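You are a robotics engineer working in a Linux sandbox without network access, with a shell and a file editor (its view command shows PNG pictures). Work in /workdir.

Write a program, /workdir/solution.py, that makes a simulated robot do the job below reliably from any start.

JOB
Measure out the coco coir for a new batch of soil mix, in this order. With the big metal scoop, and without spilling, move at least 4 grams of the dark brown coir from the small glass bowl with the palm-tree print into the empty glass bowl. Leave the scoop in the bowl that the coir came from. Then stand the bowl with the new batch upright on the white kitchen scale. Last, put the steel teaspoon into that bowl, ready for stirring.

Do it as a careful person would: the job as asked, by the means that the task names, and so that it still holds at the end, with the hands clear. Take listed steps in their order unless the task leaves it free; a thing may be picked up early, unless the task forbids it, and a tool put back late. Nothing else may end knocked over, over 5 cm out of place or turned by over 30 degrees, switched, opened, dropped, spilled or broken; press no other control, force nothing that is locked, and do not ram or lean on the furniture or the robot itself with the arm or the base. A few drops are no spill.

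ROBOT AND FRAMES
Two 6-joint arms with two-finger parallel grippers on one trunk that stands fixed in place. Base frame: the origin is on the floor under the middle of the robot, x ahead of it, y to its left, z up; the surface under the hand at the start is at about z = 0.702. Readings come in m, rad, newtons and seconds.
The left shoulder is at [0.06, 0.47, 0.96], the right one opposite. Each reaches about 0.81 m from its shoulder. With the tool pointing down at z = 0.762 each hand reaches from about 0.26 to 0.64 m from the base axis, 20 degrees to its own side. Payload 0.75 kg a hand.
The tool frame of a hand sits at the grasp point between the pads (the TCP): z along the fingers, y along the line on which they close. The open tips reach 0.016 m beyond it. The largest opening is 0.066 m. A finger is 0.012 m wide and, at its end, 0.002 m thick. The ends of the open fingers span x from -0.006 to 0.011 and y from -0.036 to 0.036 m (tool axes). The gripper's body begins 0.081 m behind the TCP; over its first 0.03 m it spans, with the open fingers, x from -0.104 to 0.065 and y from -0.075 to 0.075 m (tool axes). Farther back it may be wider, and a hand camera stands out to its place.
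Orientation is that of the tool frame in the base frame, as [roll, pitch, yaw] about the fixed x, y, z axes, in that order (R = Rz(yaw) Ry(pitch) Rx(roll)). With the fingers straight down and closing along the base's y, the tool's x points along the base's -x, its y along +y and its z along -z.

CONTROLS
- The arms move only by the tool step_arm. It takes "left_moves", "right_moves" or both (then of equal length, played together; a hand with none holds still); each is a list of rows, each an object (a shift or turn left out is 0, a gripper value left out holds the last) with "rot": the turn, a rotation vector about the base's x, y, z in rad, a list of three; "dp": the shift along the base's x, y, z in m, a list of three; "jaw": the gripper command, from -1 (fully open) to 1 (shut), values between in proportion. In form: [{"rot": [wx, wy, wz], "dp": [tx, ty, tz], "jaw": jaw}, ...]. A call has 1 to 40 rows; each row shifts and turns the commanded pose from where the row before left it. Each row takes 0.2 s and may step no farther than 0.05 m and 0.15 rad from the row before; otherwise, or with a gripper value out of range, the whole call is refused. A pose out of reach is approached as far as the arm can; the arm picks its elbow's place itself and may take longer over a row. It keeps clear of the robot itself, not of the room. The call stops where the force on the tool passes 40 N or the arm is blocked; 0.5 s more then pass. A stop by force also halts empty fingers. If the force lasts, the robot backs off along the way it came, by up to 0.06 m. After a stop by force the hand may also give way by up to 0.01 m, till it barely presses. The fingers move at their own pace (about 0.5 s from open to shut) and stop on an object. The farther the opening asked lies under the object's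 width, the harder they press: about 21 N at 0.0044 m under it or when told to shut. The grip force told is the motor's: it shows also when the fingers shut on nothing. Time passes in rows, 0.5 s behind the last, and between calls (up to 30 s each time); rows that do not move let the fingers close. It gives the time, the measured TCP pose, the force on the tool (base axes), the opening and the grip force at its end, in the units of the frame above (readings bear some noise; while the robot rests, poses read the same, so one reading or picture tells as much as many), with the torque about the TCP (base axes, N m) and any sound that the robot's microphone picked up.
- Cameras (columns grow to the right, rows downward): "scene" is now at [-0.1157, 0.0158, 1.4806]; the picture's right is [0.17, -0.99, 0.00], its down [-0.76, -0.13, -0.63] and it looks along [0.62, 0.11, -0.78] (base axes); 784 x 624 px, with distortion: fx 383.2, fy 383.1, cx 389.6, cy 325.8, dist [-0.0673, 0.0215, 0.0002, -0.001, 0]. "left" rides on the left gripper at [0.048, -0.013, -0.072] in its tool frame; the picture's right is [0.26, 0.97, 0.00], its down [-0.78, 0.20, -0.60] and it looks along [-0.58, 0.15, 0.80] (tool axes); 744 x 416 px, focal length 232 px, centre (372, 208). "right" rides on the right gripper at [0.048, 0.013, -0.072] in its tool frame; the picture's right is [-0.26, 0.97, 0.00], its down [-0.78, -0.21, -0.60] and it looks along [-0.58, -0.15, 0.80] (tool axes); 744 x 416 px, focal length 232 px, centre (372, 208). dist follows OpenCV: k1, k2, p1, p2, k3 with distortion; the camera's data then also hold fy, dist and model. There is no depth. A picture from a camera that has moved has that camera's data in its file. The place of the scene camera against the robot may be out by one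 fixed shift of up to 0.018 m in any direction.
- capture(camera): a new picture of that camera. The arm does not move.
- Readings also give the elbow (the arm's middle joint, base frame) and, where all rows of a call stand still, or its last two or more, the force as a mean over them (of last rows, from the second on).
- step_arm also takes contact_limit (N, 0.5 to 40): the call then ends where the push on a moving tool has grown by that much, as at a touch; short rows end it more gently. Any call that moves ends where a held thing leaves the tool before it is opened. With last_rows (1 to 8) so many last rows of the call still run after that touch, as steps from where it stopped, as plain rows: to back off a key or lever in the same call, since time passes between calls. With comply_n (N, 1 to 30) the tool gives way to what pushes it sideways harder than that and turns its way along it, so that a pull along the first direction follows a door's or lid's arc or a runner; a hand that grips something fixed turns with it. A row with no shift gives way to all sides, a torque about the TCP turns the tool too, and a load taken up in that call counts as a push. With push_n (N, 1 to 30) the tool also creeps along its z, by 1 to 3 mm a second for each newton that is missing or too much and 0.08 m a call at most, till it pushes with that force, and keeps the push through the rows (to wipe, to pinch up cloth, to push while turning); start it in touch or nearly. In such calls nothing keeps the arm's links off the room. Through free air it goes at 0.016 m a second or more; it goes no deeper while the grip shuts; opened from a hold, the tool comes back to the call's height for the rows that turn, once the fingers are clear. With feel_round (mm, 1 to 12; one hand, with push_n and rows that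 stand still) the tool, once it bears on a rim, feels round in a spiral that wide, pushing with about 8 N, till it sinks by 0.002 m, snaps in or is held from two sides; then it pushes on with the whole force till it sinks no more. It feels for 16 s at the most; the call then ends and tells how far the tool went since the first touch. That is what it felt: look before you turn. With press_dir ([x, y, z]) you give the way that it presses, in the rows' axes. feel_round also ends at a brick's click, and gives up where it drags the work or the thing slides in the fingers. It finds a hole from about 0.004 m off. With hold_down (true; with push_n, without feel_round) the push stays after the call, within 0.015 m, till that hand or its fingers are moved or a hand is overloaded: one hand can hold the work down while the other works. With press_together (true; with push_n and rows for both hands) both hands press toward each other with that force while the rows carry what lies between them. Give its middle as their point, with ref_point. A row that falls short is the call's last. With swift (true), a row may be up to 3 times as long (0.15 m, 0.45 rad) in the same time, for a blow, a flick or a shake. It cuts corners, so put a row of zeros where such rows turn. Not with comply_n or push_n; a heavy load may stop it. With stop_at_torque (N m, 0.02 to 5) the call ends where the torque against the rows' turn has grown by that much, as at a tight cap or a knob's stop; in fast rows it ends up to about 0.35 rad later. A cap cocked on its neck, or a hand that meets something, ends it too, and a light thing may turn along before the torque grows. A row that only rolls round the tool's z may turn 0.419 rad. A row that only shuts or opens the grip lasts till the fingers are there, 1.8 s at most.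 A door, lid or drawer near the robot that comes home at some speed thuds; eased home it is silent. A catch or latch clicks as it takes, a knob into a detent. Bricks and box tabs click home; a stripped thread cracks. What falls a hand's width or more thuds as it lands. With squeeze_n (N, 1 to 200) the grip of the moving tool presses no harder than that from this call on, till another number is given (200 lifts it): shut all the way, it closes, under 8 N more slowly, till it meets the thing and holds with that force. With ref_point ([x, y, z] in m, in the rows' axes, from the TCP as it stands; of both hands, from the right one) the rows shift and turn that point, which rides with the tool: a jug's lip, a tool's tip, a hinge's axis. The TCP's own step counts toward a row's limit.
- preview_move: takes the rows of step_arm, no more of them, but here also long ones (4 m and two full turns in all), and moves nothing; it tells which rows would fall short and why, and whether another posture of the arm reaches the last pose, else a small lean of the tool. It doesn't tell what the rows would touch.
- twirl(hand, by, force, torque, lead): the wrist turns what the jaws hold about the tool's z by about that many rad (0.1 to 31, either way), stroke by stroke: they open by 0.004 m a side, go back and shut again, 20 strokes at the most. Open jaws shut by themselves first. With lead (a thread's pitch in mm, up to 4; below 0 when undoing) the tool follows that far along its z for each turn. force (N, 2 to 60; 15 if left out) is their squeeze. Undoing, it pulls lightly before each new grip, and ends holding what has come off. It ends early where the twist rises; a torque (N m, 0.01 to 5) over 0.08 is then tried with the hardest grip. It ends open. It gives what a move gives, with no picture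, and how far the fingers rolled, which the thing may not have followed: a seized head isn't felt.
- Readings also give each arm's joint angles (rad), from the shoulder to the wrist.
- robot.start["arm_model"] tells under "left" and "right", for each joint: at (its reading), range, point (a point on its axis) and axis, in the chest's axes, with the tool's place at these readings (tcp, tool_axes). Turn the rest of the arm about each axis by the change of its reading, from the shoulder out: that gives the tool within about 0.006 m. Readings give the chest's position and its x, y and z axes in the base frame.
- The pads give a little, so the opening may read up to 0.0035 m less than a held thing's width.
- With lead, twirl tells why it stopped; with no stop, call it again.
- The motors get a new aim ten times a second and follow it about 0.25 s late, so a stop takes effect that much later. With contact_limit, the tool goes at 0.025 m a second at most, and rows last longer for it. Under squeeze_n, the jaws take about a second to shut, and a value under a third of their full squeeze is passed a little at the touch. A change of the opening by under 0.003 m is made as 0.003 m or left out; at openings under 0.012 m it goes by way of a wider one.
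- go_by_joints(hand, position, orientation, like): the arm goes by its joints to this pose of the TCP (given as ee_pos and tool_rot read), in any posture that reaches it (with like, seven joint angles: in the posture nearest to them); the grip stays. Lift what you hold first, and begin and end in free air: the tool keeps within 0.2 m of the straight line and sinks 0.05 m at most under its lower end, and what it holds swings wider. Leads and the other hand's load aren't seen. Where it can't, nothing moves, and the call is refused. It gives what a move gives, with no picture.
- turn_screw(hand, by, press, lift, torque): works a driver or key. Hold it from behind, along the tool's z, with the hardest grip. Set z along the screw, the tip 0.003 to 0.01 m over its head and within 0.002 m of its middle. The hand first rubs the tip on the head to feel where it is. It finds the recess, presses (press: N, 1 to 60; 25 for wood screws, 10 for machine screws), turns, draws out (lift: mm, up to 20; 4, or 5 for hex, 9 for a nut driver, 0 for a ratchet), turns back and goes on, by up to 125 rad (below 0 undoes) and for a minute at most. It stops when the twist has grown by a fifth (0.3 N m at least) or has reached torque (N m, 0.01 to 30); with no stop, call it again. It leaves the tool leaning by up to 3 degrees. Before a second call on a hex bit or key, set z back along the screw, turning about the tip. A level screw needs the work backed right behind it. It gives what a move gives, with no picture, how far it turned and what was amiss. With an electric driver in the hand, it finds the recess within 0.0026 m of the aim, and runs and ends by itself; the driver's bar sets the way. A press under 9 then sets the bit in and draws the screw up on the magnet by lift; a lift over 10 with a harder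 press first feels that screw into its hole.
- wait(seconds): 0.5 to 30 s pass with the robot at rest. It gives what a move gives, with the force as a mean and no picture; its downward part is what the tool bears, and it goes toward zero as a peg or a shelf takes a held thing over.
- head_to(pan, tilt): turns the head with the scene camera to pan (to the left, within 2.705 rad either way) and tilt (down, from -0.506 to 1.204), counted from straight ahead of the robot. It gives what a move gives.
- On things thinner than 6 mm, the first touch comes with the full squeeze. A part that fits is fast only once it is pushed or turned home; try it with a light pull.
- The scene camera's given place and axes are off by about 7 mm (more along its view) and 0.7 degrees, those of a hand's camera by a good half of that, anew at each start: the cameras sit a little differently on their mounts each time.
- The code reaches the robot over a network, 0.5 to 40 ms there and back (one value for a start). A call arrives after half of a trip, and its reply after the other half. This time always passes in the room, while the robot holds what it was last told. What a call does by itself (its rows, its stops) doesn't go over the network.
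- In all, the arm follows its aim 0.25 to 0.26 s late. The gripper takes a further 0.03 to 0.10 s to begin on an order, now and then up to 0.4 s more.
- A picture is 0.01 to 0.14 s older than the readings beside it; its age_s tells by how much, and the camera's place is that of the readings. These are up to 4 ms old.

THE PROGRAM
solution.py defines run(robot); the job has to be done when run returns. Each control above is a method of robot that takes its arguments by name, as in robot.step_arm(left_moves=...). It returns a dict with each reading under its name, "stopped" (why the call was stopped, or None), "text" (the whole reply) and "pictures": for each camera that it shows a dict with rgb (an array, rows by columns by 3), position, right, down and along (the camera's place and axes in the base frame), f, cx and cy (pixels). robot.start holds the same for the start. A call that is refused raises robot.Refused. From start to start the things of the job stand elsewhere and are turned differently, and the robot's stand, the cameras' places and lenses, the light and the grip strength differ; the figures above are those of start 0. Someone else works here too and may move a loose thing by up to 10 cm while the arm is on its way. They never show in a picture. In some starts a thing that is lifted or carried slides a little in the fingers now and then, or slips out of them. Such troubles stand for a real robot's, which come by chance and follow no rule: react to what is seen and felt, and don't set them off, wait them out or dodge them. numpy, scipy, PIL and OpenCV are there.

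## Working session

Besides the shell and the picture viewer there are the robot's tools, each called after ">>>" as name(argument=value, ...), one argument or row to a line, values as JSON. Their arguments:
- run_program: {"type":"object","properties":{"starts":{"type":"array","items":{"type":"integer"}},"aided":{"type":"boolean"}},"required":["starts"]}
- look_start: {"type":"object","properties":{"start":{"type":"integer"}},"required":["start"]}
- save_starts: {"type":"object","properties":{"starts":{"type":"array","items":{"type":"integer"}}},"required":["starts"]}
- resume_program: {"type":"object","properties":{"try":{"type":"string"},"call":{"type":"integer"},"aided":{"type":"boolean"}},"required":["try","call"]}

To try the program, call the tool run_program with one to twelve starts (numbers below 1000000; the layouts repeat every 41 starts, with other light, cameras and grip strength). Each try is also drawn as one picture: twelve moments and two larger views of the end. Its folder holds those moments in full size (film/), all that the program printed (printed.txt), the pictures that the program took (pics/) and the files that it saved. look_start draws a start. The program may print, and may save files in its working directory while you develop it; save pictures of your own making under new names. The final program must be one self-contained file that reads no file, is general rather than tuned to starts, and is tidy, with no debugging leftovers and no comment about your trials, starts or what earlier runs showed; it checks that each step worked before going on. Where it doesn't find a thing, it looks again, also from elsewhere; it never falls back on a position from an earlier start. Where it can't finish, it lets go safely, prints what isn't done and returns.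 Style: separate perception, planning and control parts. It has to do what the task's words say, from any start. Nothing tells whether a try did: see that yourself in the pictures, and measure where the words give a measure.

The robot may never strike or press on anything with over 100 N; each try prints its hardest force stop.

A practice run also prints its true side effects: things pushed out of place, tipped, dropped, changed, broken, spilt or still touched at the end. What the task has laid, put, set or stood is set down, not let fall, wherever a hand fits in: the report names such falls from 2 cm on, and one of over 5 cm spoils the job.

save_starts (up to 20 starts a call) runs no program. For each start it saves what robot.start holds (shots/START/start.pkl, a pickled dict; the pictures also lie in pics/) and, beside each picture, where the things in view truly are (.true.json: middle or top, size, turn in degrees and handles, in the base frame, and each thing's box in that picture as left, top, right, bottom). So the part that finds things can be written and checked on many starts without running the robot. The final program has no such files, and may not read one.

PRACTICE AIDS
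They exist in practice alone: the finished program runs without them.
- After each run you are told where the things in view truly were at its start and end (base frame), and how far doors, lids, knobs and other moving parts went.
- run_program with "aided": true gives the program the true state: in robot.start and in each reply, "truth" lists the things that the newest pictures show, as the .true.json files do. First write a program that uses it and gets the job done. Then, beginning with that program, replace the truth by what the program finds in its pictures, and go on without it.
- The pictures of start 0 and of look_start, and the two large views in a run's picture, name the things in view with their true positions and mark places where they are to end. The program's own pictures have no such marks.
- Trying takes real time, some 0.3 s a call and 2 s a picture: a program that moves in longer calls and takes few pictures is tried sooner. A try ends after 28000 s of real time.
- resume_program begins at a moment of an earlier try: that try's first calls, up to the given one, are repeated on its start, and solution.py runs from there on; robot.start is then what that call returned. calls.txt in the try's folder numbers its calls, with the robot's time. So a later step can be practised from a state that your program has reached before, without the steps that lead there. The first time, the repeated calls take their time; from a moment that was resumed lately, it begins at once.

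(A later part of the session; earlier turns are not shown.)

```bash
cd /workdir; ls; ls src dev; wc -l src/*.py; cat src/10_geometry.py src/15_shapes.py
```

```text
__pycache__
dev
pics
runs
shots
solution.py
src
start0
view
dev:
__pycache__
build.sh
cal.py
cal2.py
calls.py
common.py
design.py
disp.py
dry.py
e1.py
e2.py
e3.py
e4.py
e5.py
e6.py
fitm.py
fitm0.py
fr.py
harness.py
harness_old.py
lay.py
lib.py
mont.py
sfm.py
sol.py
stub.py
summ.py
t0.py
t1.py
t2.py
t3.py
trace.py
v1.py
v2.py
v3.py
v4.py
v5.py
vv.py

src:
10_geometry.py
15_shapes.py
20_control.py
30_calibration.py
40_perception.py
50_planning.py
60_job.py
  237 src/10_geometry.py
  152 src/15_shapes.py
  153 src/20_control.py
  109 src/30_calibration.py
    8 src/40_perception.py
  351 src/50_planning.py
  267 src/60_job.py
 1277 total
"""Measure out coco coir: scoop it into the empty bowl, leave the scoop in the
coir bowl, stand the new batch on the scale and put the teaspoon into it.

Parts: geometry, control, perception, planning, and the job that ties them together.
All lengths are in metres, all angles in radians, all poses in the base frame.
"""
from functools import partial

import cv2
import numpy as np
from scipy import ndimage
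from scipy.spatial.transform import Rotation

cv2.setNumThreads(1)

# =============================================================================
# Geometry
# =============================================================================

TABLE = 0.702
UP = np.array([0.0, 0.0, 1.0])
SIDES = ("right", "left")


class Trouble(Exception):
    """A step that could not be done."""


def unit(v):
    v = np.asarray(v, float)
    return v / np.linalg.norm(v, axis=-1, keepdims=True)


def wrap(angle):
    return (angle + np.pi) % (2 * np.pi) - np.pi


def heading(angle):
    return np.stack([np.cos(angle), np.sin(angle), np.zeros(np.shape(angle))], -1)


def bearing(v):
    return np.arctan2(v[..., 1], v[..., 0])


def combinations(*values):
    """Every way to take one of each list, as one flat array for each list."""
    return [a.ravel() for a in np.meshgrid(*values, indexing="ij")]


def rot_about(axis, angle):
    i, j = (axis + 1) % 3, (axis + 2) % 3
    R = np.zeros(np.shape(angle) + (3, 3))
    R[..., axis, axis] = 1
    R[..., i, i] = R[..., j, j] = np.cos(angle)
    R[..., j, i] = np.sin(angle)
    R[..., i, j] = -R[..., j, i]
    return R


rot_x, rot_y, rot_z = (partial(rot_about, axis) for axis in range(3))


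def rot_exp(w):
    w = np.array(w, float)
    return Rotation.from_rotvec(w.reshape(-1, 3)).as_matrix().reshape(w.shape + (3,))


def rot_log(R):
    return Rotation.from_matrix(np.array(R).reshape(-1, 3, 3)).as_rotvec().reshape(R.shape[:-1])


def turned(R, v):
    return (R @ np.asarray(v, float)[..., None])[..., 0]


def back(R):
    return np.swapaxes(R, -1, -2)


class Pose:
    """A rigid transform, or a whole array of them: positions and rotation matrices."""

    def __init__(self, p=(0, 0, 0), R=np.eye(3)):
        self.shape = np.broadcast_shapes(np.shape(p)[:-1], np.shape(R)[:-2])
        self.p = np.zeros(self.shape + (3,)) + p
        self.R = np.zeros(self.shape + (3, 3)) + R

    @staticmethod
    def chain(*parts):
        """Single poses and rows of poses, joined to one row."""
        return Pose(np.concatenate([part.p.reshape(-1, 3) for part in parts]),
                    np.concatenate([part.R.reshape(-1, 3, 3) for part in parts]))

    @staticmethod
    def courses(*stages):
        """Arrays of poses, joined along a new last axis."""
        shape = np.broadcast_shapes(*(stage.shape for stage in stages))
        return Pose(np.stack([np.broadcast_to(stage.p, shape + (3,)) for stage in stages], -2),
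                    np.stack([np.broadcast_to(stage.R, shape + (3, 3)) for stage in stages], -3))

    def __getitem__(self, index):
        index = index if isinstance(index, tuple) else (index,)
        return Pose(self.p[index + (slice(None),)], self.R[index + (slice(None),) * 2])

    def __matmul__(self, other):
        return Pose(self.p + turned(self.R, other.p), self.R @ other.R)

    def inv(self):
        return Pose(-turned(back(self.R), self.p), back(self.R))

    def apply(self, points):
        moved = np.asarray(points, float) @ back(self.R)
        return moved + (self.p[..., None, :] if self.shape and np.ndim(points) > 1 else self.p)

    def shifted(self, shift):
        return Pose(self.p + shift, self.R)

    def nudged(self, change):
        """Shifted by the first three numbers and turned by the last three, in its own axes."""
        return self @ Pose(change[..., :3], rot_exp(change[..., 3:]))

    def toward(self, other, share):
        share = np.asarray(share, float)[..., None]
        turn = rot_exp(share * rot_log(other.R @ back(self.R)))
        return Pose(self.p + share * (other.p - self.p), turn @ self.R)

    def gap(self, other):
        """Distance and angle to another pose."""
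        return np.linalg.norm(other.p - self.p, axis=-1), np.linalg.norm(rot_log(other.R @ back(self.R)), axis=-1)


def in_steps(poses, step, turn):
    """A row of poses, with more put between them so that neighbours lie close."""
    dense = [poses[0]]
    for k in range(poses.shape[0] - 1):
        distance, angle = poses[k].gap(poses[k + 1])
        n = int(max(distance / step, angle / turn)) + 1
        dense.append(poses[k].toward(poses[k + 1], np.arange(1, n + 1) / n))
    return Pose.chain(*dense)


class Kinematics:
    """One arm's six joints, from the shoulder out."""

    UPPER, FORE, HAND, CRANK = 0.3059, 0.3, 0.1997, 0.1974

    def __init__(self, side, start):
        model = start["arm_model"][side]
        limits = np.delete(np.array(model["range"]), 2, axis=0)
        self.low, self.high = limits.T
        self.shoulder = np.array(start["chest position"]) + model["point"][1]
        self.sign = 1 if side == "right" else -1

    def links(self, joints):
        """The elbow's place, the wrist's place and the tool's pose."""
        q = np.moveaxis(joints, -1, 0)
        waist = rot_z(self.sign * q[0])
        fore = waist @ rot_y(q[1] + q[2])
        R = fore @ rot_z(self.sign * q[3]) @ rot_y(q[4]) @ rot_z(self.sign * q[5])
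        elbow = self.shoulder + (waist @ rot_y(q[1] + self.CRANK))[..., 2] * self.UPPER
        wrist = elbow + fore[..., 2] * self.FORE
        return elbow, wrist, Pose(wrist + R[..., 2] * self.HAND, R)

    def forward(self, joints):
        return self.links(joints)[2]

    def inverse(self, tool):
        """Joint angles with the elbow up and the wrist's bend positive; the elbow is straight if out of reach."""
        d = tool.p - tool.R[..., 2] * self.HAND - self.shoulder
        span = np.clip(np.linalg.norm(d, axis=-1), 0.02, self.UPPER + self.FORE - 1e-6)
        rise = np.arctan2(np.hypot(d[..., 0], d[..., 1]), d[..., 2])
        upper = rise - np.arccos((self.UPPER**2 + span**2 - self.FORE**2) / (2 * self.UPPER * span))
        fore = rise + np.arccos((self.FORE**2 + span**2 - self.UPPER**2) / (2 * self.FORE * span))
        M = back(rot_z(bearing(d)) @ rot_y(fore)) @ tool.R
        return np.stack([self.sign * bearing(d), upper - self.CRANK, fore - upper + self.CRANK,
                         self.sign * np.arctan2(M[..., 1, 2], M[..., 0, 2]),
                         np.arccos(np.clip(M[..., 2, 2], -1, 1)),
                         self.sign * np.arctan2(M[..., 2, 1], -M[..., 2, 0])], -1)


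class View:
    """A picture with its camera's pose and lens."""

    def __init__(self, picture, name):
        self.name = name
        self.rgb = picture["rgb"]
        u, _, vt = np.linalg.svd(np.column_stack([picture[k] for k in ("right", "down", "along")]))
        self.pose = Pose(picture["position"], u @ vt)
        self.lens = np.array([[picture["f"], 0, picture["cx"] - 0.5],
                              [0, picture.get("fy", picture["f"]), picture["cy"] - 0.5], [0, 0, 1]])
        self.dist = np.array(picture.get("dist", np.zeros(5)), float)
        self.joints = None
        self.mount = None
        self.free = np.ones(self.rgb.shape[:2], bool)
        self.cache = {}

    def project(self, points):
        """Pixels of the points; far outside the picture for those behind the camera."""
        c = (np.asarray(points, float) - self.pose.p) @ self.pose.R
        depth = np.maximum(c[..., 2], 1e-4)
        x, y = c[..., 0] / depth, c[..., 1] / depth
        if self.dist.any():
            k1, k2, p1, p2, k3 = self.dist
            r2 = np.minimum(x * x + y * y, 3.0)
            gain = 1 + r2 * (k1 + r2 * (k2 + r2 * k3))
            x, y = (x * gain + 2 * p1 * x * y + p2 * (r2 + 2 * x * x),
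                    y * gain + p1 * (r2 + 2 * y * y) + 2 * p2 * x * y)
        pixels = np.stack([x, y], -1) * np.diag(self.lens)[:2] + self.lens[:2, 2]
        return np.where(c[..., 2:] > 1e-3, np.clip(pixels, -1e4, 1e4), -1e4)

    def rays(self, pixels):
        """Unit directions of the pixels in the camera's own axes."""
        flat = cv2.undistortPoints(np.asarray(pixels, float).reshape(-1, 1, 2), self.lens, self.dist)
        return unit(np.c_[flat[:, 0], np.ones(len(flat))])

    def sample(self, image, points):
        """The image's values where the points appear; zero outside it."""
        pixels = self.project(points).astype(np.float32)
        grid = pixels.reshape(-1, pixels.shape[-2], 2)
        values = cv2.remap(image, grid[..., 0], grid[..., 1], cv2.INTER_LINEAR)
        return values.reshape(pixels.shape[:-1] + image.shape[2:])


class Grid:
    """A rectangle of the table seen from above: rows run along x, columns along y."""

    def __init__(self, x0, x1, y0, y1, cell):
        self.origin, self.cell = np.array([x0, y0]), cell
        self.x, self.y = np.meshgrid(np.arange(x0, x1, cell), np.arange(y0, y1, cell), indexing="ij")

    def points(self, z):
        return np.stack([self.x, self.y, np.full_like(self.x, z)], -1)

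    def place(self, index):
        return self.origin + np.asarray(index) * self.cell



# =============================================================================
# Shapes: each tells how far points lie from it, and gives balls (x, y, z, radius) that cover it
# =============================================================================

def balls(points, radius):
    points = np.reshape(points, (-1, 3))
    return np.c_[points, np.broadcast_to(radius, len(points))]


def block(low, high, radius):
    """Balls that fill a box."""
    axes = [np.linspace(a + radius, b - radius, int((b - a - 2 * radius) / (1.5 * radius)) + 2)
            for a, b in zip(low, high)]
    return balls(np.column_stack(combinations(*axes)), radius)


def ball_distance(points, cover):
    nearest = np.full(points.shape[:-1], np.inf)
    for *middle, radius in cover:
        nearest = np.minimum(nearest, np.linalg.norm(points - middle, axis=-1) - radius)
    return nearest


def box_distance(points, low, high):
    beyond = np.maximum(np.asarray(low) - points, points - np.asarray(high))
    return np.linalg.norm(np.maximum(beyond, 0), axis=-1) + np.minimum(beyond.max(-1), 0)


def ring(radius, height, count):
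    return heading(np.arange(count) * 2 * np.pi / count) * radius + UP * height


class Bowl:
    """A round glass bowl; its frame lies under the middle of its foot."""

    WALL, FLOOR = 0.0035, 0.006

    def __init__(self, name, radius, height):
        self.name, self.radius, self.height = name, radius, height
        self.MIDDLE = UP * height * 0.7
        self.radii = radius * np.array([0.55, 0.76, 0.86, 0.945, 1.0])
        self.levels = height * np.array([0.0, 0.27, 0.48, 0.685, 1.0])
        self.balls = balls([ring(r, z, 24) for r, z in zip(self.radii, self.levels)], 0.0)
        r, z = np.meshgrid(np.arange(300) / 1000, np.arange(300) / 1000, indexing="ij")
        outer = np.interp(z, self.levels, self.radii)
        glass = (z <= height) & (r <= outer) & ((r >= outer - self.WALL) | (z <= self.FLOOR))
        self.table = ndimage.distance_transform_edt(~glass) / 1000

    def distance(self, points):
        r, z = np.hypot(points[..., 0], points[..., 1]), points[..., 2]
        return self.table[tuple(np.clip(v * 1000 + 0.5, 0, 299).astype(int) for v in (r, z))]

    def lift(self, points, gap):
        """How far the points have to rise to lie that gap clear of the bowl."""
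        r = np.hypot(points[..., 0], points[..., 1])
        inside = np.interp(r + self.WALL + gap, self.radii, self.levels)
        surface = np.where(r < self.radius + gap, np.maximum(inside, self.FLOOR), 0.0)
        return (surface + gap - points[..., 2]).max(-1)


class Scoop:
    """The scoop; its frame lies where the handle meets the pan, x to the tip, z up."""

    name = "scoop"
    # Along the pan: x, half its width, the height of its rim and that of its keel.
    STATIONS = np.array([[0, 35.5, 10.5, -22.5], [40, 37.4, 10.7, -23.3], [70, 37.6, 10.0, -24.0],
                         [86, 37.3, 6.6, -24.0], [105, 35.6, -1.3, -23.3], [114, 31.0, -5.5, -22.5],
                         [121, 24.8, -9.2, -21.5], [128, 13.0, -16.0, -20.0], [131, 0.5, -18.9, -19.0]]) / 1000
    TIP = np.array([0.131, 0.0, -0.019])
    MIDDLE = np.array([0.02, 0.0, 0.0])
    LOAD = np.array([0.105, 0.0, -0.005])
    GRIP = np.array([-0.025, 0.0, 0.0])
    LYING = Pose([0, 0, 0.0225])

    def __init__(self):
        stations = np.r_[np.arange(0, 0.12, 0.004), np.arange(0.12, 0.131, 0.002), 0.131]
        self.pan = np.concatenate([self.section(x, 13) for x in stations])
        self.balls = np.r_[balls([self.section(x, 7) for x in np.linspace(0, 0.13, 9)], 0.0),
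                           balls(np.linspace([-0.08, 0, 0], [-0.01, 0, 0], 6), 0.01)]

    def section(self, x, count):
        """Points across the pan, from rim to rim."""
        width, rim, keel = (np.interp(x, self.STATIONS[:, 0], column) for column in self.STATIONS.T[1:])
        radius = (width**2 + (rim - keel)**2) / (2 * (rim - keel))
        angle = np.linspace(-1, 1, count) * np.arctan2(width, radius - rim + keel)
        return np.c_[np.full(count, x), radius * np.sin(angle), keel + radius * (1 - np.cos(angle))]

    def distance(self, points):
        return np.minimum(box_distance(points, [0, -0.037, -0.024], [0.13, 0.037, 0.011]),
                          box_distance(points, [-0.09, -0.008, -0.008], [0, 0.008, 0.008]))


class Spoon:
    """The teaspoon; its frame lies on the table under its middle, x to its bowl."""

    name = "teaspoon"
    # Along it: x, half its width, the height of its edge and that of its underside.
    STATIONS = np.array([[-70, 1.5, 2, 0], [-65, 4, 2.5, 0.5], [-45, 3.7, 5, 3], [-18, 2.8, 9, 7], [10, 2, 13, 11],
                         [23, 2.5, 13, 11], [29, 8, 11, 6], [37, 13, 9.5, 1.5], [47, 14.5, 8.5, 0],
                         [58, 12, 8, 1], [66, 7, 8, 4], [70, 1, 8, 7]]) / 1000
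    MIDDLE = np.array([0.0, 0.0, 0.007])
    GRIP = np.array([-0.005, 0.0, 0.01])
    LYING = Pose()
    TIP = np.array([0.07, 0.0, 0.007])

    def __init__(self):
        x = np.linspace(-0.07, 0.07, 57)
        width, edge, keel = (np.interp(x, self.STATIONS[:, 0], column) for column in self.STATIONS.T[1:])
        self.hull = np.r_[np.c_[x, width, edge], np.c_[x, -width, edge], np.c_[x, 0 * x, keel]]
        self.balls = balls(self.hull[::4], 0.0)

    def distance(self, points):
        return box_distance(points, [-0.07, -0.012, 0], [0.07, 0.012, 0.013])


class Scale:
    """The kitchen scale; its frame lies under its middle, x from the display to the pan."""

    name = "scale"
    HALF = np.array([0.11, 0.085])
    MIDDLE = np.array([0.0, 0.0, 0.018])
    PAN = np.array([0.018, 0.0, 0.018])

    def distance(self, points):
        return box_distance(points, [*-self.HALF, 0], [*self.HALF, self.PAN[2]])


class Hand:
    """The gripper, in the tool's frame."""

    # Along a finger: z, its radius there, and x of the two balls that cover it.
    FINGER = np.array([[12, 3, -3, 8], [3, 4.5, -2, 8], [-10, 6.5, -2, 10], [-25, 10, -2, 13],
                       [-45, 14, -3, 22], [-65, 18, -3, 22]]) / 1000
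    BODY = np.r_[block([-0.04, -0.08, -0.14], [0.045, 0.08, -0.078], 0.022),
                 block([-0.11, -0.027, -0.13], [-0.03, 0.027, -0.076], 0.018),
                 balls([[0.045, 0, -0.088]], 0.026), balls([[0, 0, -0.16], [0, 0, -0.2]], 0.045)]
    BULK = np.array([[0, 0, -0.03, 0.05], [0, 0.04, -0.1, 0.06], [0, -0.04, -0.1, 0.06],
                     [-0.07, 0, -0.1, 0.05], [0, 0, -0.18, 0.055]])

    def tips(self, opening):
        return np.column_stack(combinations([-0.006, 0.011], np.array([-1, 1]) * (opening / 2 + 0.002), [0.016]))

    def fingers(self, opening):
        return np.array([[x, side * (opening / 2 + radius), z, radius]
                         for side in (1, -1) for z, radius, *across in self.FINGER for x in across])


COIR_BOWL = Bowl("coir bowl", 0.072, 0.073)
BATCH_BOWL = Bowl("batch bowl", 0.085, 0.081)
SCOOP, SPOON, SCALE, HAND = Scoop(), Spoon(), Scale(), Hand()
```

```bash
cd /workdir; cat src/50_planning.py
```

```text
# =============================================================================
# Planning
# =============================================================================

PLATE = np.array([[-0.5, -0.7, 0.765], [0.185, 0.7, 0.832]])
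HEADINGS = np.radians(np.arange(-180, 180, 15))
TURNS = Pose(R=rot_z(HEADINGS))
HOVER = 0.05
MARGIN = 0.045
GAPE = 0.036


class World:
    """Where things stand, as last seen."""

    def __init__(self):
        self.poses = {}
        self.clutter = Clutter([])

    def distance(self, points, ignore=()):
        """How far the points lie from the robot's base plate and from the things."""
        nearest = box_distance(points, *PLATE)
        for shape, pose in self.poses.items():
            if shape not in ignore:
                nearest = np.minimum(nearest, shape.distance(pose.inv().apply(points)))
        return nearest


def hold_across(point, lean, roll, flip):
    """Tool poses on a handle that lies along x: straight down, but leaning toward x and rolled about it."""
    return Pose(point, rot_x(roll) @ rot_y(np.pi - lean) @ rot_z(np.where(flip, 0, np.pi)))


def lowered(bowl, poses, points, gap):
    """The poses, in the bowl's frame, moved up or down till the points lie that gap over the glass."""
    return poses.shifted(bowl.lift(poses.apply(points), gap)[..., None] * UP)


def digging(course, near_gap):
    """Poses of the scoop in the coir bowl, for its pitches (degrees) and its tip's places from the middle."""
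    pitch, place = np.transpose(course)
    R = rot_y(np.radians(pitch))
    poses = Pose(place[:, None] * [1, 0, 0] - turned(R, SCOOP.TIP), R)
    return lowered(COIR_BOWL, poses, SCOOP.pan, np.where(SCOOP.pan[:, 0] > 0.09, 0.002, near_gap))


def pouring(aside, twist):
    """Poses of the scoop over the batch bowl's floor from level to past upright, tipping aside and twisting."""
    overturn = np.radians(98) + 0.15 * np.abs(aside)
    last = Pose(R=rot_z(twist) @ rot_exp(overturn[:, None] * heading(aside + np.pi / 2)))
    R = Pose().toward(last[:, None], np.arange(1, 9) / 8).R
    poses = lowered(BATCH_BOWL, Pose(-turned(R, SCOOP.LOAD), R), SCOOP.pan, 0.012)
    poses = poses.shifted(np.maximum(0.04 - poses.apply(SCOOP.pan)[..., 2].min(-1), 0)[..., None] * UP)
    return Pose.courses(poised(BATCH_BOWL), *(poses[:, k] for k in range(8)))


def carrying(start, end, height, pivot):
    """Seven poses that lift a thing, take it across and set it down; it turns about its pivot on the way."""
    first, last = ((pose @ Pose(pivot)) for pose in (start, end))
    top = np.maximum(first.p[..., 2], last.p[..., 2]) + height
    first, last = (pose.shifted((top - pose.p[..., 2])[..., None] * UP) for pose in (first, last))
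    across = [first.toward(last, share) @ Pose(-pivot) for share in np.linspace(0, 1, 5)]
    return Pose.courses(start, *across, end)


def ferrying(start, end):
    """The scoop's way in a low arc from over one bowl to over another."""
    load = Pose(SCOOP.LOAD)
    return Pose.courses(*((start @ load).toward(end @ load, share).shifted(UP * 0.015 * np.sin(np.pi * share))
                          @ load.inv() for share in np.linspace(0, 1, 7)))


def poised(bowl):
    """The scoop's pose, tip up, with its load over the middle of a bowl."""
    return Pose(UP * (bowl.height + 0.06), rot_y(np.radians(-10))) @ Pose(-SCOOP.LOAD)


def dipping(pose):
    """The scoop's poses from poised over the coir bowl to one in it, with its load over the bowl all the while."""
    load = Pose(SCOOP.LOAD)
    return Pose.chain((poised(COIR_BOWL) @ load).toward((pose @ load).shifted(UP * 0.05), [0, 0.5, 1]) @ load.inv(),
                      pose.shifted(UP * 0.03))


def closing_in(shape, tools):
    """Courses of the open hand toward holds: from hovering to as near as the table lets the fingertips come."""
    way = unit(-tools.R[..., 2] + (10 * UP if shape is SPOON else 0))
    lack = TABLE + 0.002 - tools.apply(HAND.tips(GAPE))[..., 2].min(-1)
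    short = np.maximum(lack, 0) / np.maximum(way[..., 2], 0.3)
    return Pose.courses(*(tools.shifted(way * (short + more)[..., None]) for more in (HOVER, HOVER / 2, 0)))


def carried(shape, hold):
    """The balls of a held thing in the tool's frame."""
    return balls(hold.inv().apply(shape.balls[:, :3]), shape.balls[:, 3])


def scoop_holds():
    """Holds on the scoop, how awkward each is, and how far askew the fingers may close.

    On the handle's straight neck, close to the pan, it can't droop. A pinch of the pan's wall only serves to move it.
    """
    lean, roll, flip = combinations(np.radians([0, 10, 20, 30, 40]), np.radians([-15, 0, 15, 30]), [False, True])
    neck = hold_across(np.zeros(3), lean, roll, flip)
    neck = neck.shifted(np.outer(neck.apply(HAND.tips(0.0))[..., 0].max(-1) + 0.008 - 0.01 * lean, [-1, 0, 0]))
    x, side, tilt, inward, turn = combinations([0.03, 0.06], [-1, 1], np.radians([-20, 0, 20]),
                                               np.radians([-5, 10, 25]), [False, True])
    wall = hold_across(np.c_[x, side * 0.036, 0.014 + 0 * x], tilt, -side * inward, turn)
    awkward = np.r_[0.5 * np.abs(roll - 0.1), 0.3 + np.abs(tilt) + 1.5 * np.abs(inward - 0.17)]
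    return Pose.chain(neck, wall), awkward, np.zeros(1)


def spoon_holds():
    """The same for the teaspoon, with the tips of the shut fingers just over the table."""
    lean, roll, flip = combinations(np.radians([-50, -43, -36, -27, -15, 0, 15, 27, 36, 43, 50]),
                                    np.radians([-10, -5, 0, 5, 10]), [False, True])
    holds = hold_across(SPOON.GRIP, lean, roll, flip)
    sink = (holds.apply(HAND.tips(0.006))[..., 2].min(-1) - 0.001) / -holds.R[:, 2, 2]
    return holds @ Pose(np.outer(sink, UP)), 0.8 * lean**2 + 12 * roll**2, np.radians(np.arange(-48, 49, 12))


def cheapest(cost, failure):
    """The index of the least cost."""
    if not np.isfinite(cost).any():
        raise Trouble(failure)
    return np.unravel_index(np.argmin(cost), cost.shape)


STROKE = digging([(65, -0.028), (58, -0.016), (50, -0.001), (43, 0.014), (37, 0.028), (32, 0.038), (27, 0.046),
                  (21, 0.051), (14, 0.052), (6, 0.05), (-3, 0.045), (-12, 0.037)], 0.005)
STROKE = Pose.chain(dipping(STROKE[0]), STROKE, poised(COIR_BOWL))
BEDDING = digging([(55, -0.008), (45, 0.012), (37, 0.028), (31, 0.039)], 0.003)
BEDDING = Pose.chain(dipping(BEDDING[0]), BEDDING, digging([(29, 0.04)], 0.0))
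POUR_ASIDE, POUR_TWIST = combinations(np.radians([-20, 0, 20]), np.radians(np.arange(-120, 121, 30)))
POURS = pouring(POUR_ASIDE, POUR_TWIST)
HOLDS = {SCOOP: scoop_holds(), SPOON: spoon_holds()}


class Planner:
    """Finds moves for one arm that it can reach and that keep clear of everything."""

    def __init__(self, arm, other, world):
        self.arm, self.other, self.world = arm, other, world

    def tightness(self, q, opening, load, ignore, margin=0.0):
        """For each posture: the least clearance of forearm, hand and load, and a cost for passing close."""
        elbow, wrist, tool = self.arm.kin.links(q)
        parts = [(HAND.fingers(opening), 0.006), (HAND.BODY, 0.03)] + ([] if load is None else [(load, 0.02)])
        riding = np.concatenate([part for part, _ in parts])
        fore = wrist[..., None, :] + np.linspace(0.15, 1, 6)[:, None] * (elbow - wrist)[..., None, :]
        middles = np.concatenate([tool.apply(riding[:, :3]), fore], -2)
        radii = np.r_[riding[:, 3], [0.04] * 6]
        room = np.concatenate([[room] * len(part) for part, room in parts] + [[0.03] * 6])
        clear = self.world.distance(middles, ignore) - radii
        if self.other not in ignore:
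            clear = np.minimum(clear, ball_distance(middles, self.other.bulk()) - radii - 0.02)
        clear = np.minimum(clear, middles[..., 2] - radii - TABLE + np.where(room < 0.03, 0.004, 0))
        room = np.maximum(room, margin)
        cost = 30 * np.maximum(room - clear, 0).max(-1)
        cost += 40 * np.maximum(room + radii - self.world.clutter.distance(middles), 0).max(-1)
        return clear.min(-1), cost

    def rate(self, tools, opening, load=None, ignore=(), margin=0.0):
        """A cost for each course of tool poses (the last axis); infinite where it can't be followed."""
        q = self.arm.inverse(tools)
        room, steps = self.arm.room(q).min(-1), np.abs(np.diff(q, axis=-2))
        able = (room > 0.04) & (steps.max((-1, -2), initial=0) < 1.2)
        cost = np.where(able, 8 * np.maximum(0.45 - room, 0)**2 + 0.05 * steps[..., [3, 5]].sum((-1, -2)), np.inf)
        places = np.argwhere(able)
        for k in range(0, len(places), 200):
            index = tuple(places[k:k + 200].T)
            clear, tight = self.tightness(q[index], opening, load, ignore, margin)
            cost[index] += np.where(clear.min(-1) > 0.6 * margin, tight.max(-1), np.inf)
        return cost

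    def route(self, goal, load=None, ignore=()):
        """Joint angles by which the arm gets to the goal's: straight, or rising and drawing in on the way."""
        start, opening = self.arm.target(), self.arm.opening()

        def ways_out(q):
            tool = self.arm.forward(q)
            inward = unit((self.arm.kin.shoulder - tool.p) * [1, 1, 0])
            shifts = [UP * 0.06, UP * 0.14, UP * 0.14 + inward * 0.06, UP * 0.22 + inward * 0.1, -0.08 * tool.R[:, 2]]
            steps = self.arm.inverse(tool.shifted(np.array(shifts)))
            return [[]] + [[step] for step in steps if self.arm.room(step) > 0 and np.abs(step - q).max() < 1.5]

        least = min(0.01, self.tightness(np.array([start, goal]), opening, load, ignore)[0].min() - 0.002)
        middle = (start + goal) / 2
        routes = [[start, *out, *via, *home, goal] for out in ways_out(start) for home in ways_out(goal)
                  for via in ([], [np.r_[middle[0], PARKED[1:3], middle[3:]]])]
        costs = []
        for route in routes:
            legs = np.abs(np.diff(route, axis=0)) @ [1, 1, 1, 0.3, 0.5, 0.3]
            dense = np.concatenate([np.linspace(a, b, int(leg / 0.06) + 2) for a, b, leg in zip(route, route[1:], legs)])
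            clear, tight = self.tightness(dense, opening, load, ignore, MARGIN)
            costs.append(0.5 * legs.sum() + tight.sum() if clear.min() > least else np.inf)
            if len(costs) == 1 and tight.max() == 0:
                break
        return routes[cheapest(np.array(costs), f"the {self.arm.side} arm finds no free way")[0]][1:]

    def view(self, point, distance, toward=None, unlike=()):
        """The cost and pose of the best view of a point: clear of the fingers, along a direction, and a new one."""
        around, dip, roll, farther = combinations(HEADINGS[::2], np.radians([40, 55, 70, 85]), HEADINGS[::2],
                                                  [0.0, 0.06, 0.14])
        aim = rot_z(around) @ rot_y(np.pi / 2 + dip) @ rot_z(roll)
        sight = aim[..., 2]
        R = aim @ rot_exp([-0.07 * self.arm.kin.sign, 0.25, 0])
        tools = Pose(point - (distance + farther)[:, None] * sight - turned(R, [0.048, 0.013 * self.arm.kin.sign, -0.072]), R)
        cost = 2 * self.rate(tools[:, None], FULL_OPENING, margin=MARGIN) + 1 - sight @ unit(-UP if toward is None else toward)
        cost += 0.04 * np.abs(self.arm.inverse(tools) - self.arm.target()).sum(-1) + 4 * farther
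        line = point - sight[:, None] * np.linspace(0.06, distance, 5)[:, None]
        cost += 20 * np.maximum(0.03 - ball_distance(line, self.other.bulk()).min(-1), 0)
        for eye in unlike:
            cost += 6 * np.maximum(sight @ unit(point - eye) - 0.8, 0)
        return cost.min(), tools[cost.argmin()]

    def reaching(self, shape, poses, holds):
        """The cost of closing in on the thing, or of drawing back from it, at these poses with these holds."""
        tools = poses @ holds
        courses = closing_in(shape, tools)[..., ::2]
        short = tools.gap(courses[..., -1])[0]
        return self.rate(courses, GAPE, ignore=(shape, self.other)) + np.where(short < 0.007, 50 * short, np.inf)

    def picking(self, shape):
        """For each hold on a utensil: the turn that the closing fingers give it, and the cost of taking it so."""
        holds, awkward, skews = HOLDS[shape]
        askew = Pose(shape.GRIP, rot_z(skews)) @ Pose(-shape.GRIP)
        reach = self.reaching(shape, self.world.poses[shape] @ askew, holds[:, None]) + 2 * skews**2
        return askew[reach.argmin(1)], reach.min(1) + awkward

    def free_places(self, shape):
        """Poses near a utensil's present one in which it can lie on the table."""
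        here = self.world.poses[shape]
        x, y, yaw = combinations(np.arange(-0.2, 0.13, 0.04), np.arange(-0.2, 0.21, 0.04), HEADINGS)
        places = Pose(np.c_[here.p[0] + x, here.p[1] + y, np.full(len(x), TABLE)], rot_z(yaw)) @ shape.LYING
        points = places.apply(shape.balls[::2, :3])
        free = (self.world.distance(points, (shape,)).min(-1) > 0.025) & (points[..., 0].min(-1) > PLATE[1, 0] + 0.03)
        return places[free & (self.world.clutter.distance(points).min(-1) > 0.02)]

    def shifting(self, shape, places, worth):
        """The best way to move a utensil to one of the places: its cost, the hold, its turn and the way."""
        askew, reach = self.picking(shape)
        first = np.argsort(reach)[:8]
        holds, askew, reach = HOLDS[shape][0][first], askew[first], reach[first]
        leaving = self.reaching(shape, places, holds[:, None])
        best = np.argsort(worth + 0.3 * leaving.min(0))[:60]
        heights = np.array([0.012, 0.04, 0.1])
        ways = carrying((self.world.poses[shape] @ askew)[:, None, None], places[best][:, None], heights, shape.GRIP)
        cost = np.stack([self.rate(ways[k] @ holds[k], 0.018, carried(shape, holds[k]), (shape, self.other))
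                         for k in range(len(first))])
        cost = 0.3 * (cost + leaving[:, best, None]) + worth[best, None] + 3 * heights + reach[:, None, None]
        k, place, height = np.unravel_index(cost.argmin(), cost.shape)
        return cost.min(), holds[k], askew[k], ways[k, place, height]

    def ferry(self, starts, ends, hold):
        """The cost of taking the scoop from each pose to each other."""
        return self.rate(ferrying(starts[:, None], ends) @ hold, 0.018, carried(SCOOP, hold), (SCOOP, self.other))

    def pours(self, hold):
        """The best pours into the batch bowl, each beginning poised over it, and their costs."""
        headings = self.world.poses[BATCH_BOWL] @ TURNS
        cost = self.rate(headings[:, None, None] @ POURS[:, ::2] @ hold, 0.018, ignore=(SCOOP, self.other))
        cost += 0.4 * np.abs(POUR_ASIDE)
        best = np.argsort(cost.min(1))[:8]
        return headings[best, None] @ POURS[cost[best].argmin(1)], cost[best].min(1)

    def strokes(self, hold):
        """The best strokes through the coir, and their costs with the pour that follows."""
        strokes = (self.world.poses[COIR_BOWL] @ TURNS)[:, None] @ STROKE
        cost = self.rate(strokes[:, ::2] @ hold, 0.018, ignore=(SCOOP, self.other))
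        best = np.argsort(cost)[:4]
        strokes, cost = strokes[best], cost[best]
        if np.isfinite(cost).any():
            pours, pour_cost = self.pours(hold)
            cost += (self.ferry(strokes[:, -1], pours[:, 0], hold) + pour_cost).min(1)
        return strokes, cost

    def scoop_use(self, holds):
        """What the later work costs with each hold on the scoop."""
        return np.array([self.strokes(holds[k])[1].min() if x < 0 else np.inf for k, x in enumerate(holds.p[:, 0])])

    def beddings(self, hold):
        """Ways to lay the scoop into the coir bowl, and their costs; its handle should be out of the way."""
        ways = (self.world.poses[COIR_BOWL] @ TURNS)[:, None] @ BEDDING
        cost = self.rate(ways @ hold, 0.018, ignore=(SCOOP, self.other)) + self.reaching(SCOOP, ways[:, -1], hold)
        handle = ways[:, -1].apply([-0.09, 0, 0])
        for shape in (BATCH_BOWL, SPOON):
            cost += 6 * np.maximum(0.24 - np.linalg.norm((handle - self.world.poses[shape].p)[:, :2], axis=1), 0)
        return ways, cost

    def bowl_grip(self, bowl, goal):
        """A hold on the bowl's rim from which it can be stood at the goal."""
        around, lean, flip = combinations(HEADINGS, np.radians([-30, -15, 0, 15, 30]), [False, True])
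        level = bowl.height - 0.014
        wall = np.array([0, np.interp(level, bowl.levels, bowl.radii) - bowl.WALL / 2, level])
        holds = Pose(R=rot_z(around)) @ hold_across(wall, lean, np.radians(-12), flip)
        standing = self.world.poses[bowl]
        cost = self.reaching(bowl, standing, holds) + np.abs(lean)
        best = np.argsort(cost)[:40]
        cost = cost[best] + [self.bowl_ways(bowl, standing, holds[k], goal)[1].min() for k in best]
        return holds[best[cheapest(cost, f"the {bowl.name} can't be reached")]]

    def bowl_ways(self, bowl, start, hold, goal):
        """Ways to stand the held bowl upright at the goal, turned more or less, and their costs."""
        turns = np.radians(np.arange(-120, 121, 15))
        ends = Pose(goal, rot_z(bearing(start.R[:, 0]) + turns))
        rise = max(goal[2], TABLE + SCALE.PAN[2]) + 0.024 - max(goal[2], start.p[2])
        ways = carrying(start, ends, max(rise, 0.0), np.zeros(3))
        ignore = (bowl, SCALE, SPOON, self.other)
        cost = self.rate(ways @ hold, 0.004, ignore=ignore) + 0.3 * np.abs(turns)
        return ways, cost + self.reaching(bowl, ends, hold)

    def spoon_use(self, holds):
        """What laying the teaspoon into the batch bowl costs with each hold."""
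        return np.array([self.spoon_ways(holds[k])[1].min() for k in range(holds.shape[0])])

    def spoon_ways(self, hold):
        """Ways to lay the held teaspoon on the batch bowl's floor with its handle on the rim, and their costs."""
        R = rot_y(np.radians(38))
        leaning = lowered(BATCH_BOWL, Pose([0.02, 0, 0] - turned(R, SPOON.TIP), R), SPOON.hull, 0.003)
        ways = (self.world.poses[BATCH_BOWL] @ TURNS)[:, None] @ leaning.shifted(np.outer([0.09, 0.03, 0], UP))
        ignore = (SPOON, self.other)
        return ways, self.rate(ways @ hold, 0.02, ignore=ignore)


def plan_pick(planners, shape, use_of):
    """How to pick up a utensil: the arm's side, a hold, the turn that the closing fingers give it, and a way.

    The way is None if the hold serves for the later work, whose cost use_of tells.
    Otherwise it lays the utensil where a better hold can be had.
    """
    holds, awkward, _ = HOLDS[shape]
    uses = np.array([use_of(planner, holds) + awkward for planner in planners])
    user = cheapest(uses, f"the {shape.name} can't be brought where it is needed")[0]
    options = []
    for planner, use in zip(planners, uses):
        askew, reach = planner.picking(shape)
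        k = np.argmin(reach + use)
        options.append((reach[k] + use[k], planner.arm.side, holds[k], askew[k], None))
    if min(option[0] for option in options) > uses.min() + 1.2:
        places, later = planners[user].free_places(shape), np.argsort(uses[user])[:8]
        distance, angle = planners[user].world.poses[shape].gap(places)
        worth = (planners[user].reaching(shape, places[:, None], holds[later]) + uses[user, later]).min(-1)
        for planner in planners:
            if np.isfinite(worth).any() and np.isfinite(planner.picking(shape)[1]).any():
                cost, *move = planner.shifting(shape, places, worth + 1.5 * distance + 0.1 * angle)
                options.append((cost + 0.5, planner.arm.side, *move))
    best, = cheapest(np.array([option[0] for option in options]), f"the {shape.name} can't be picked up where it lies")
    return options[best][1:]
```

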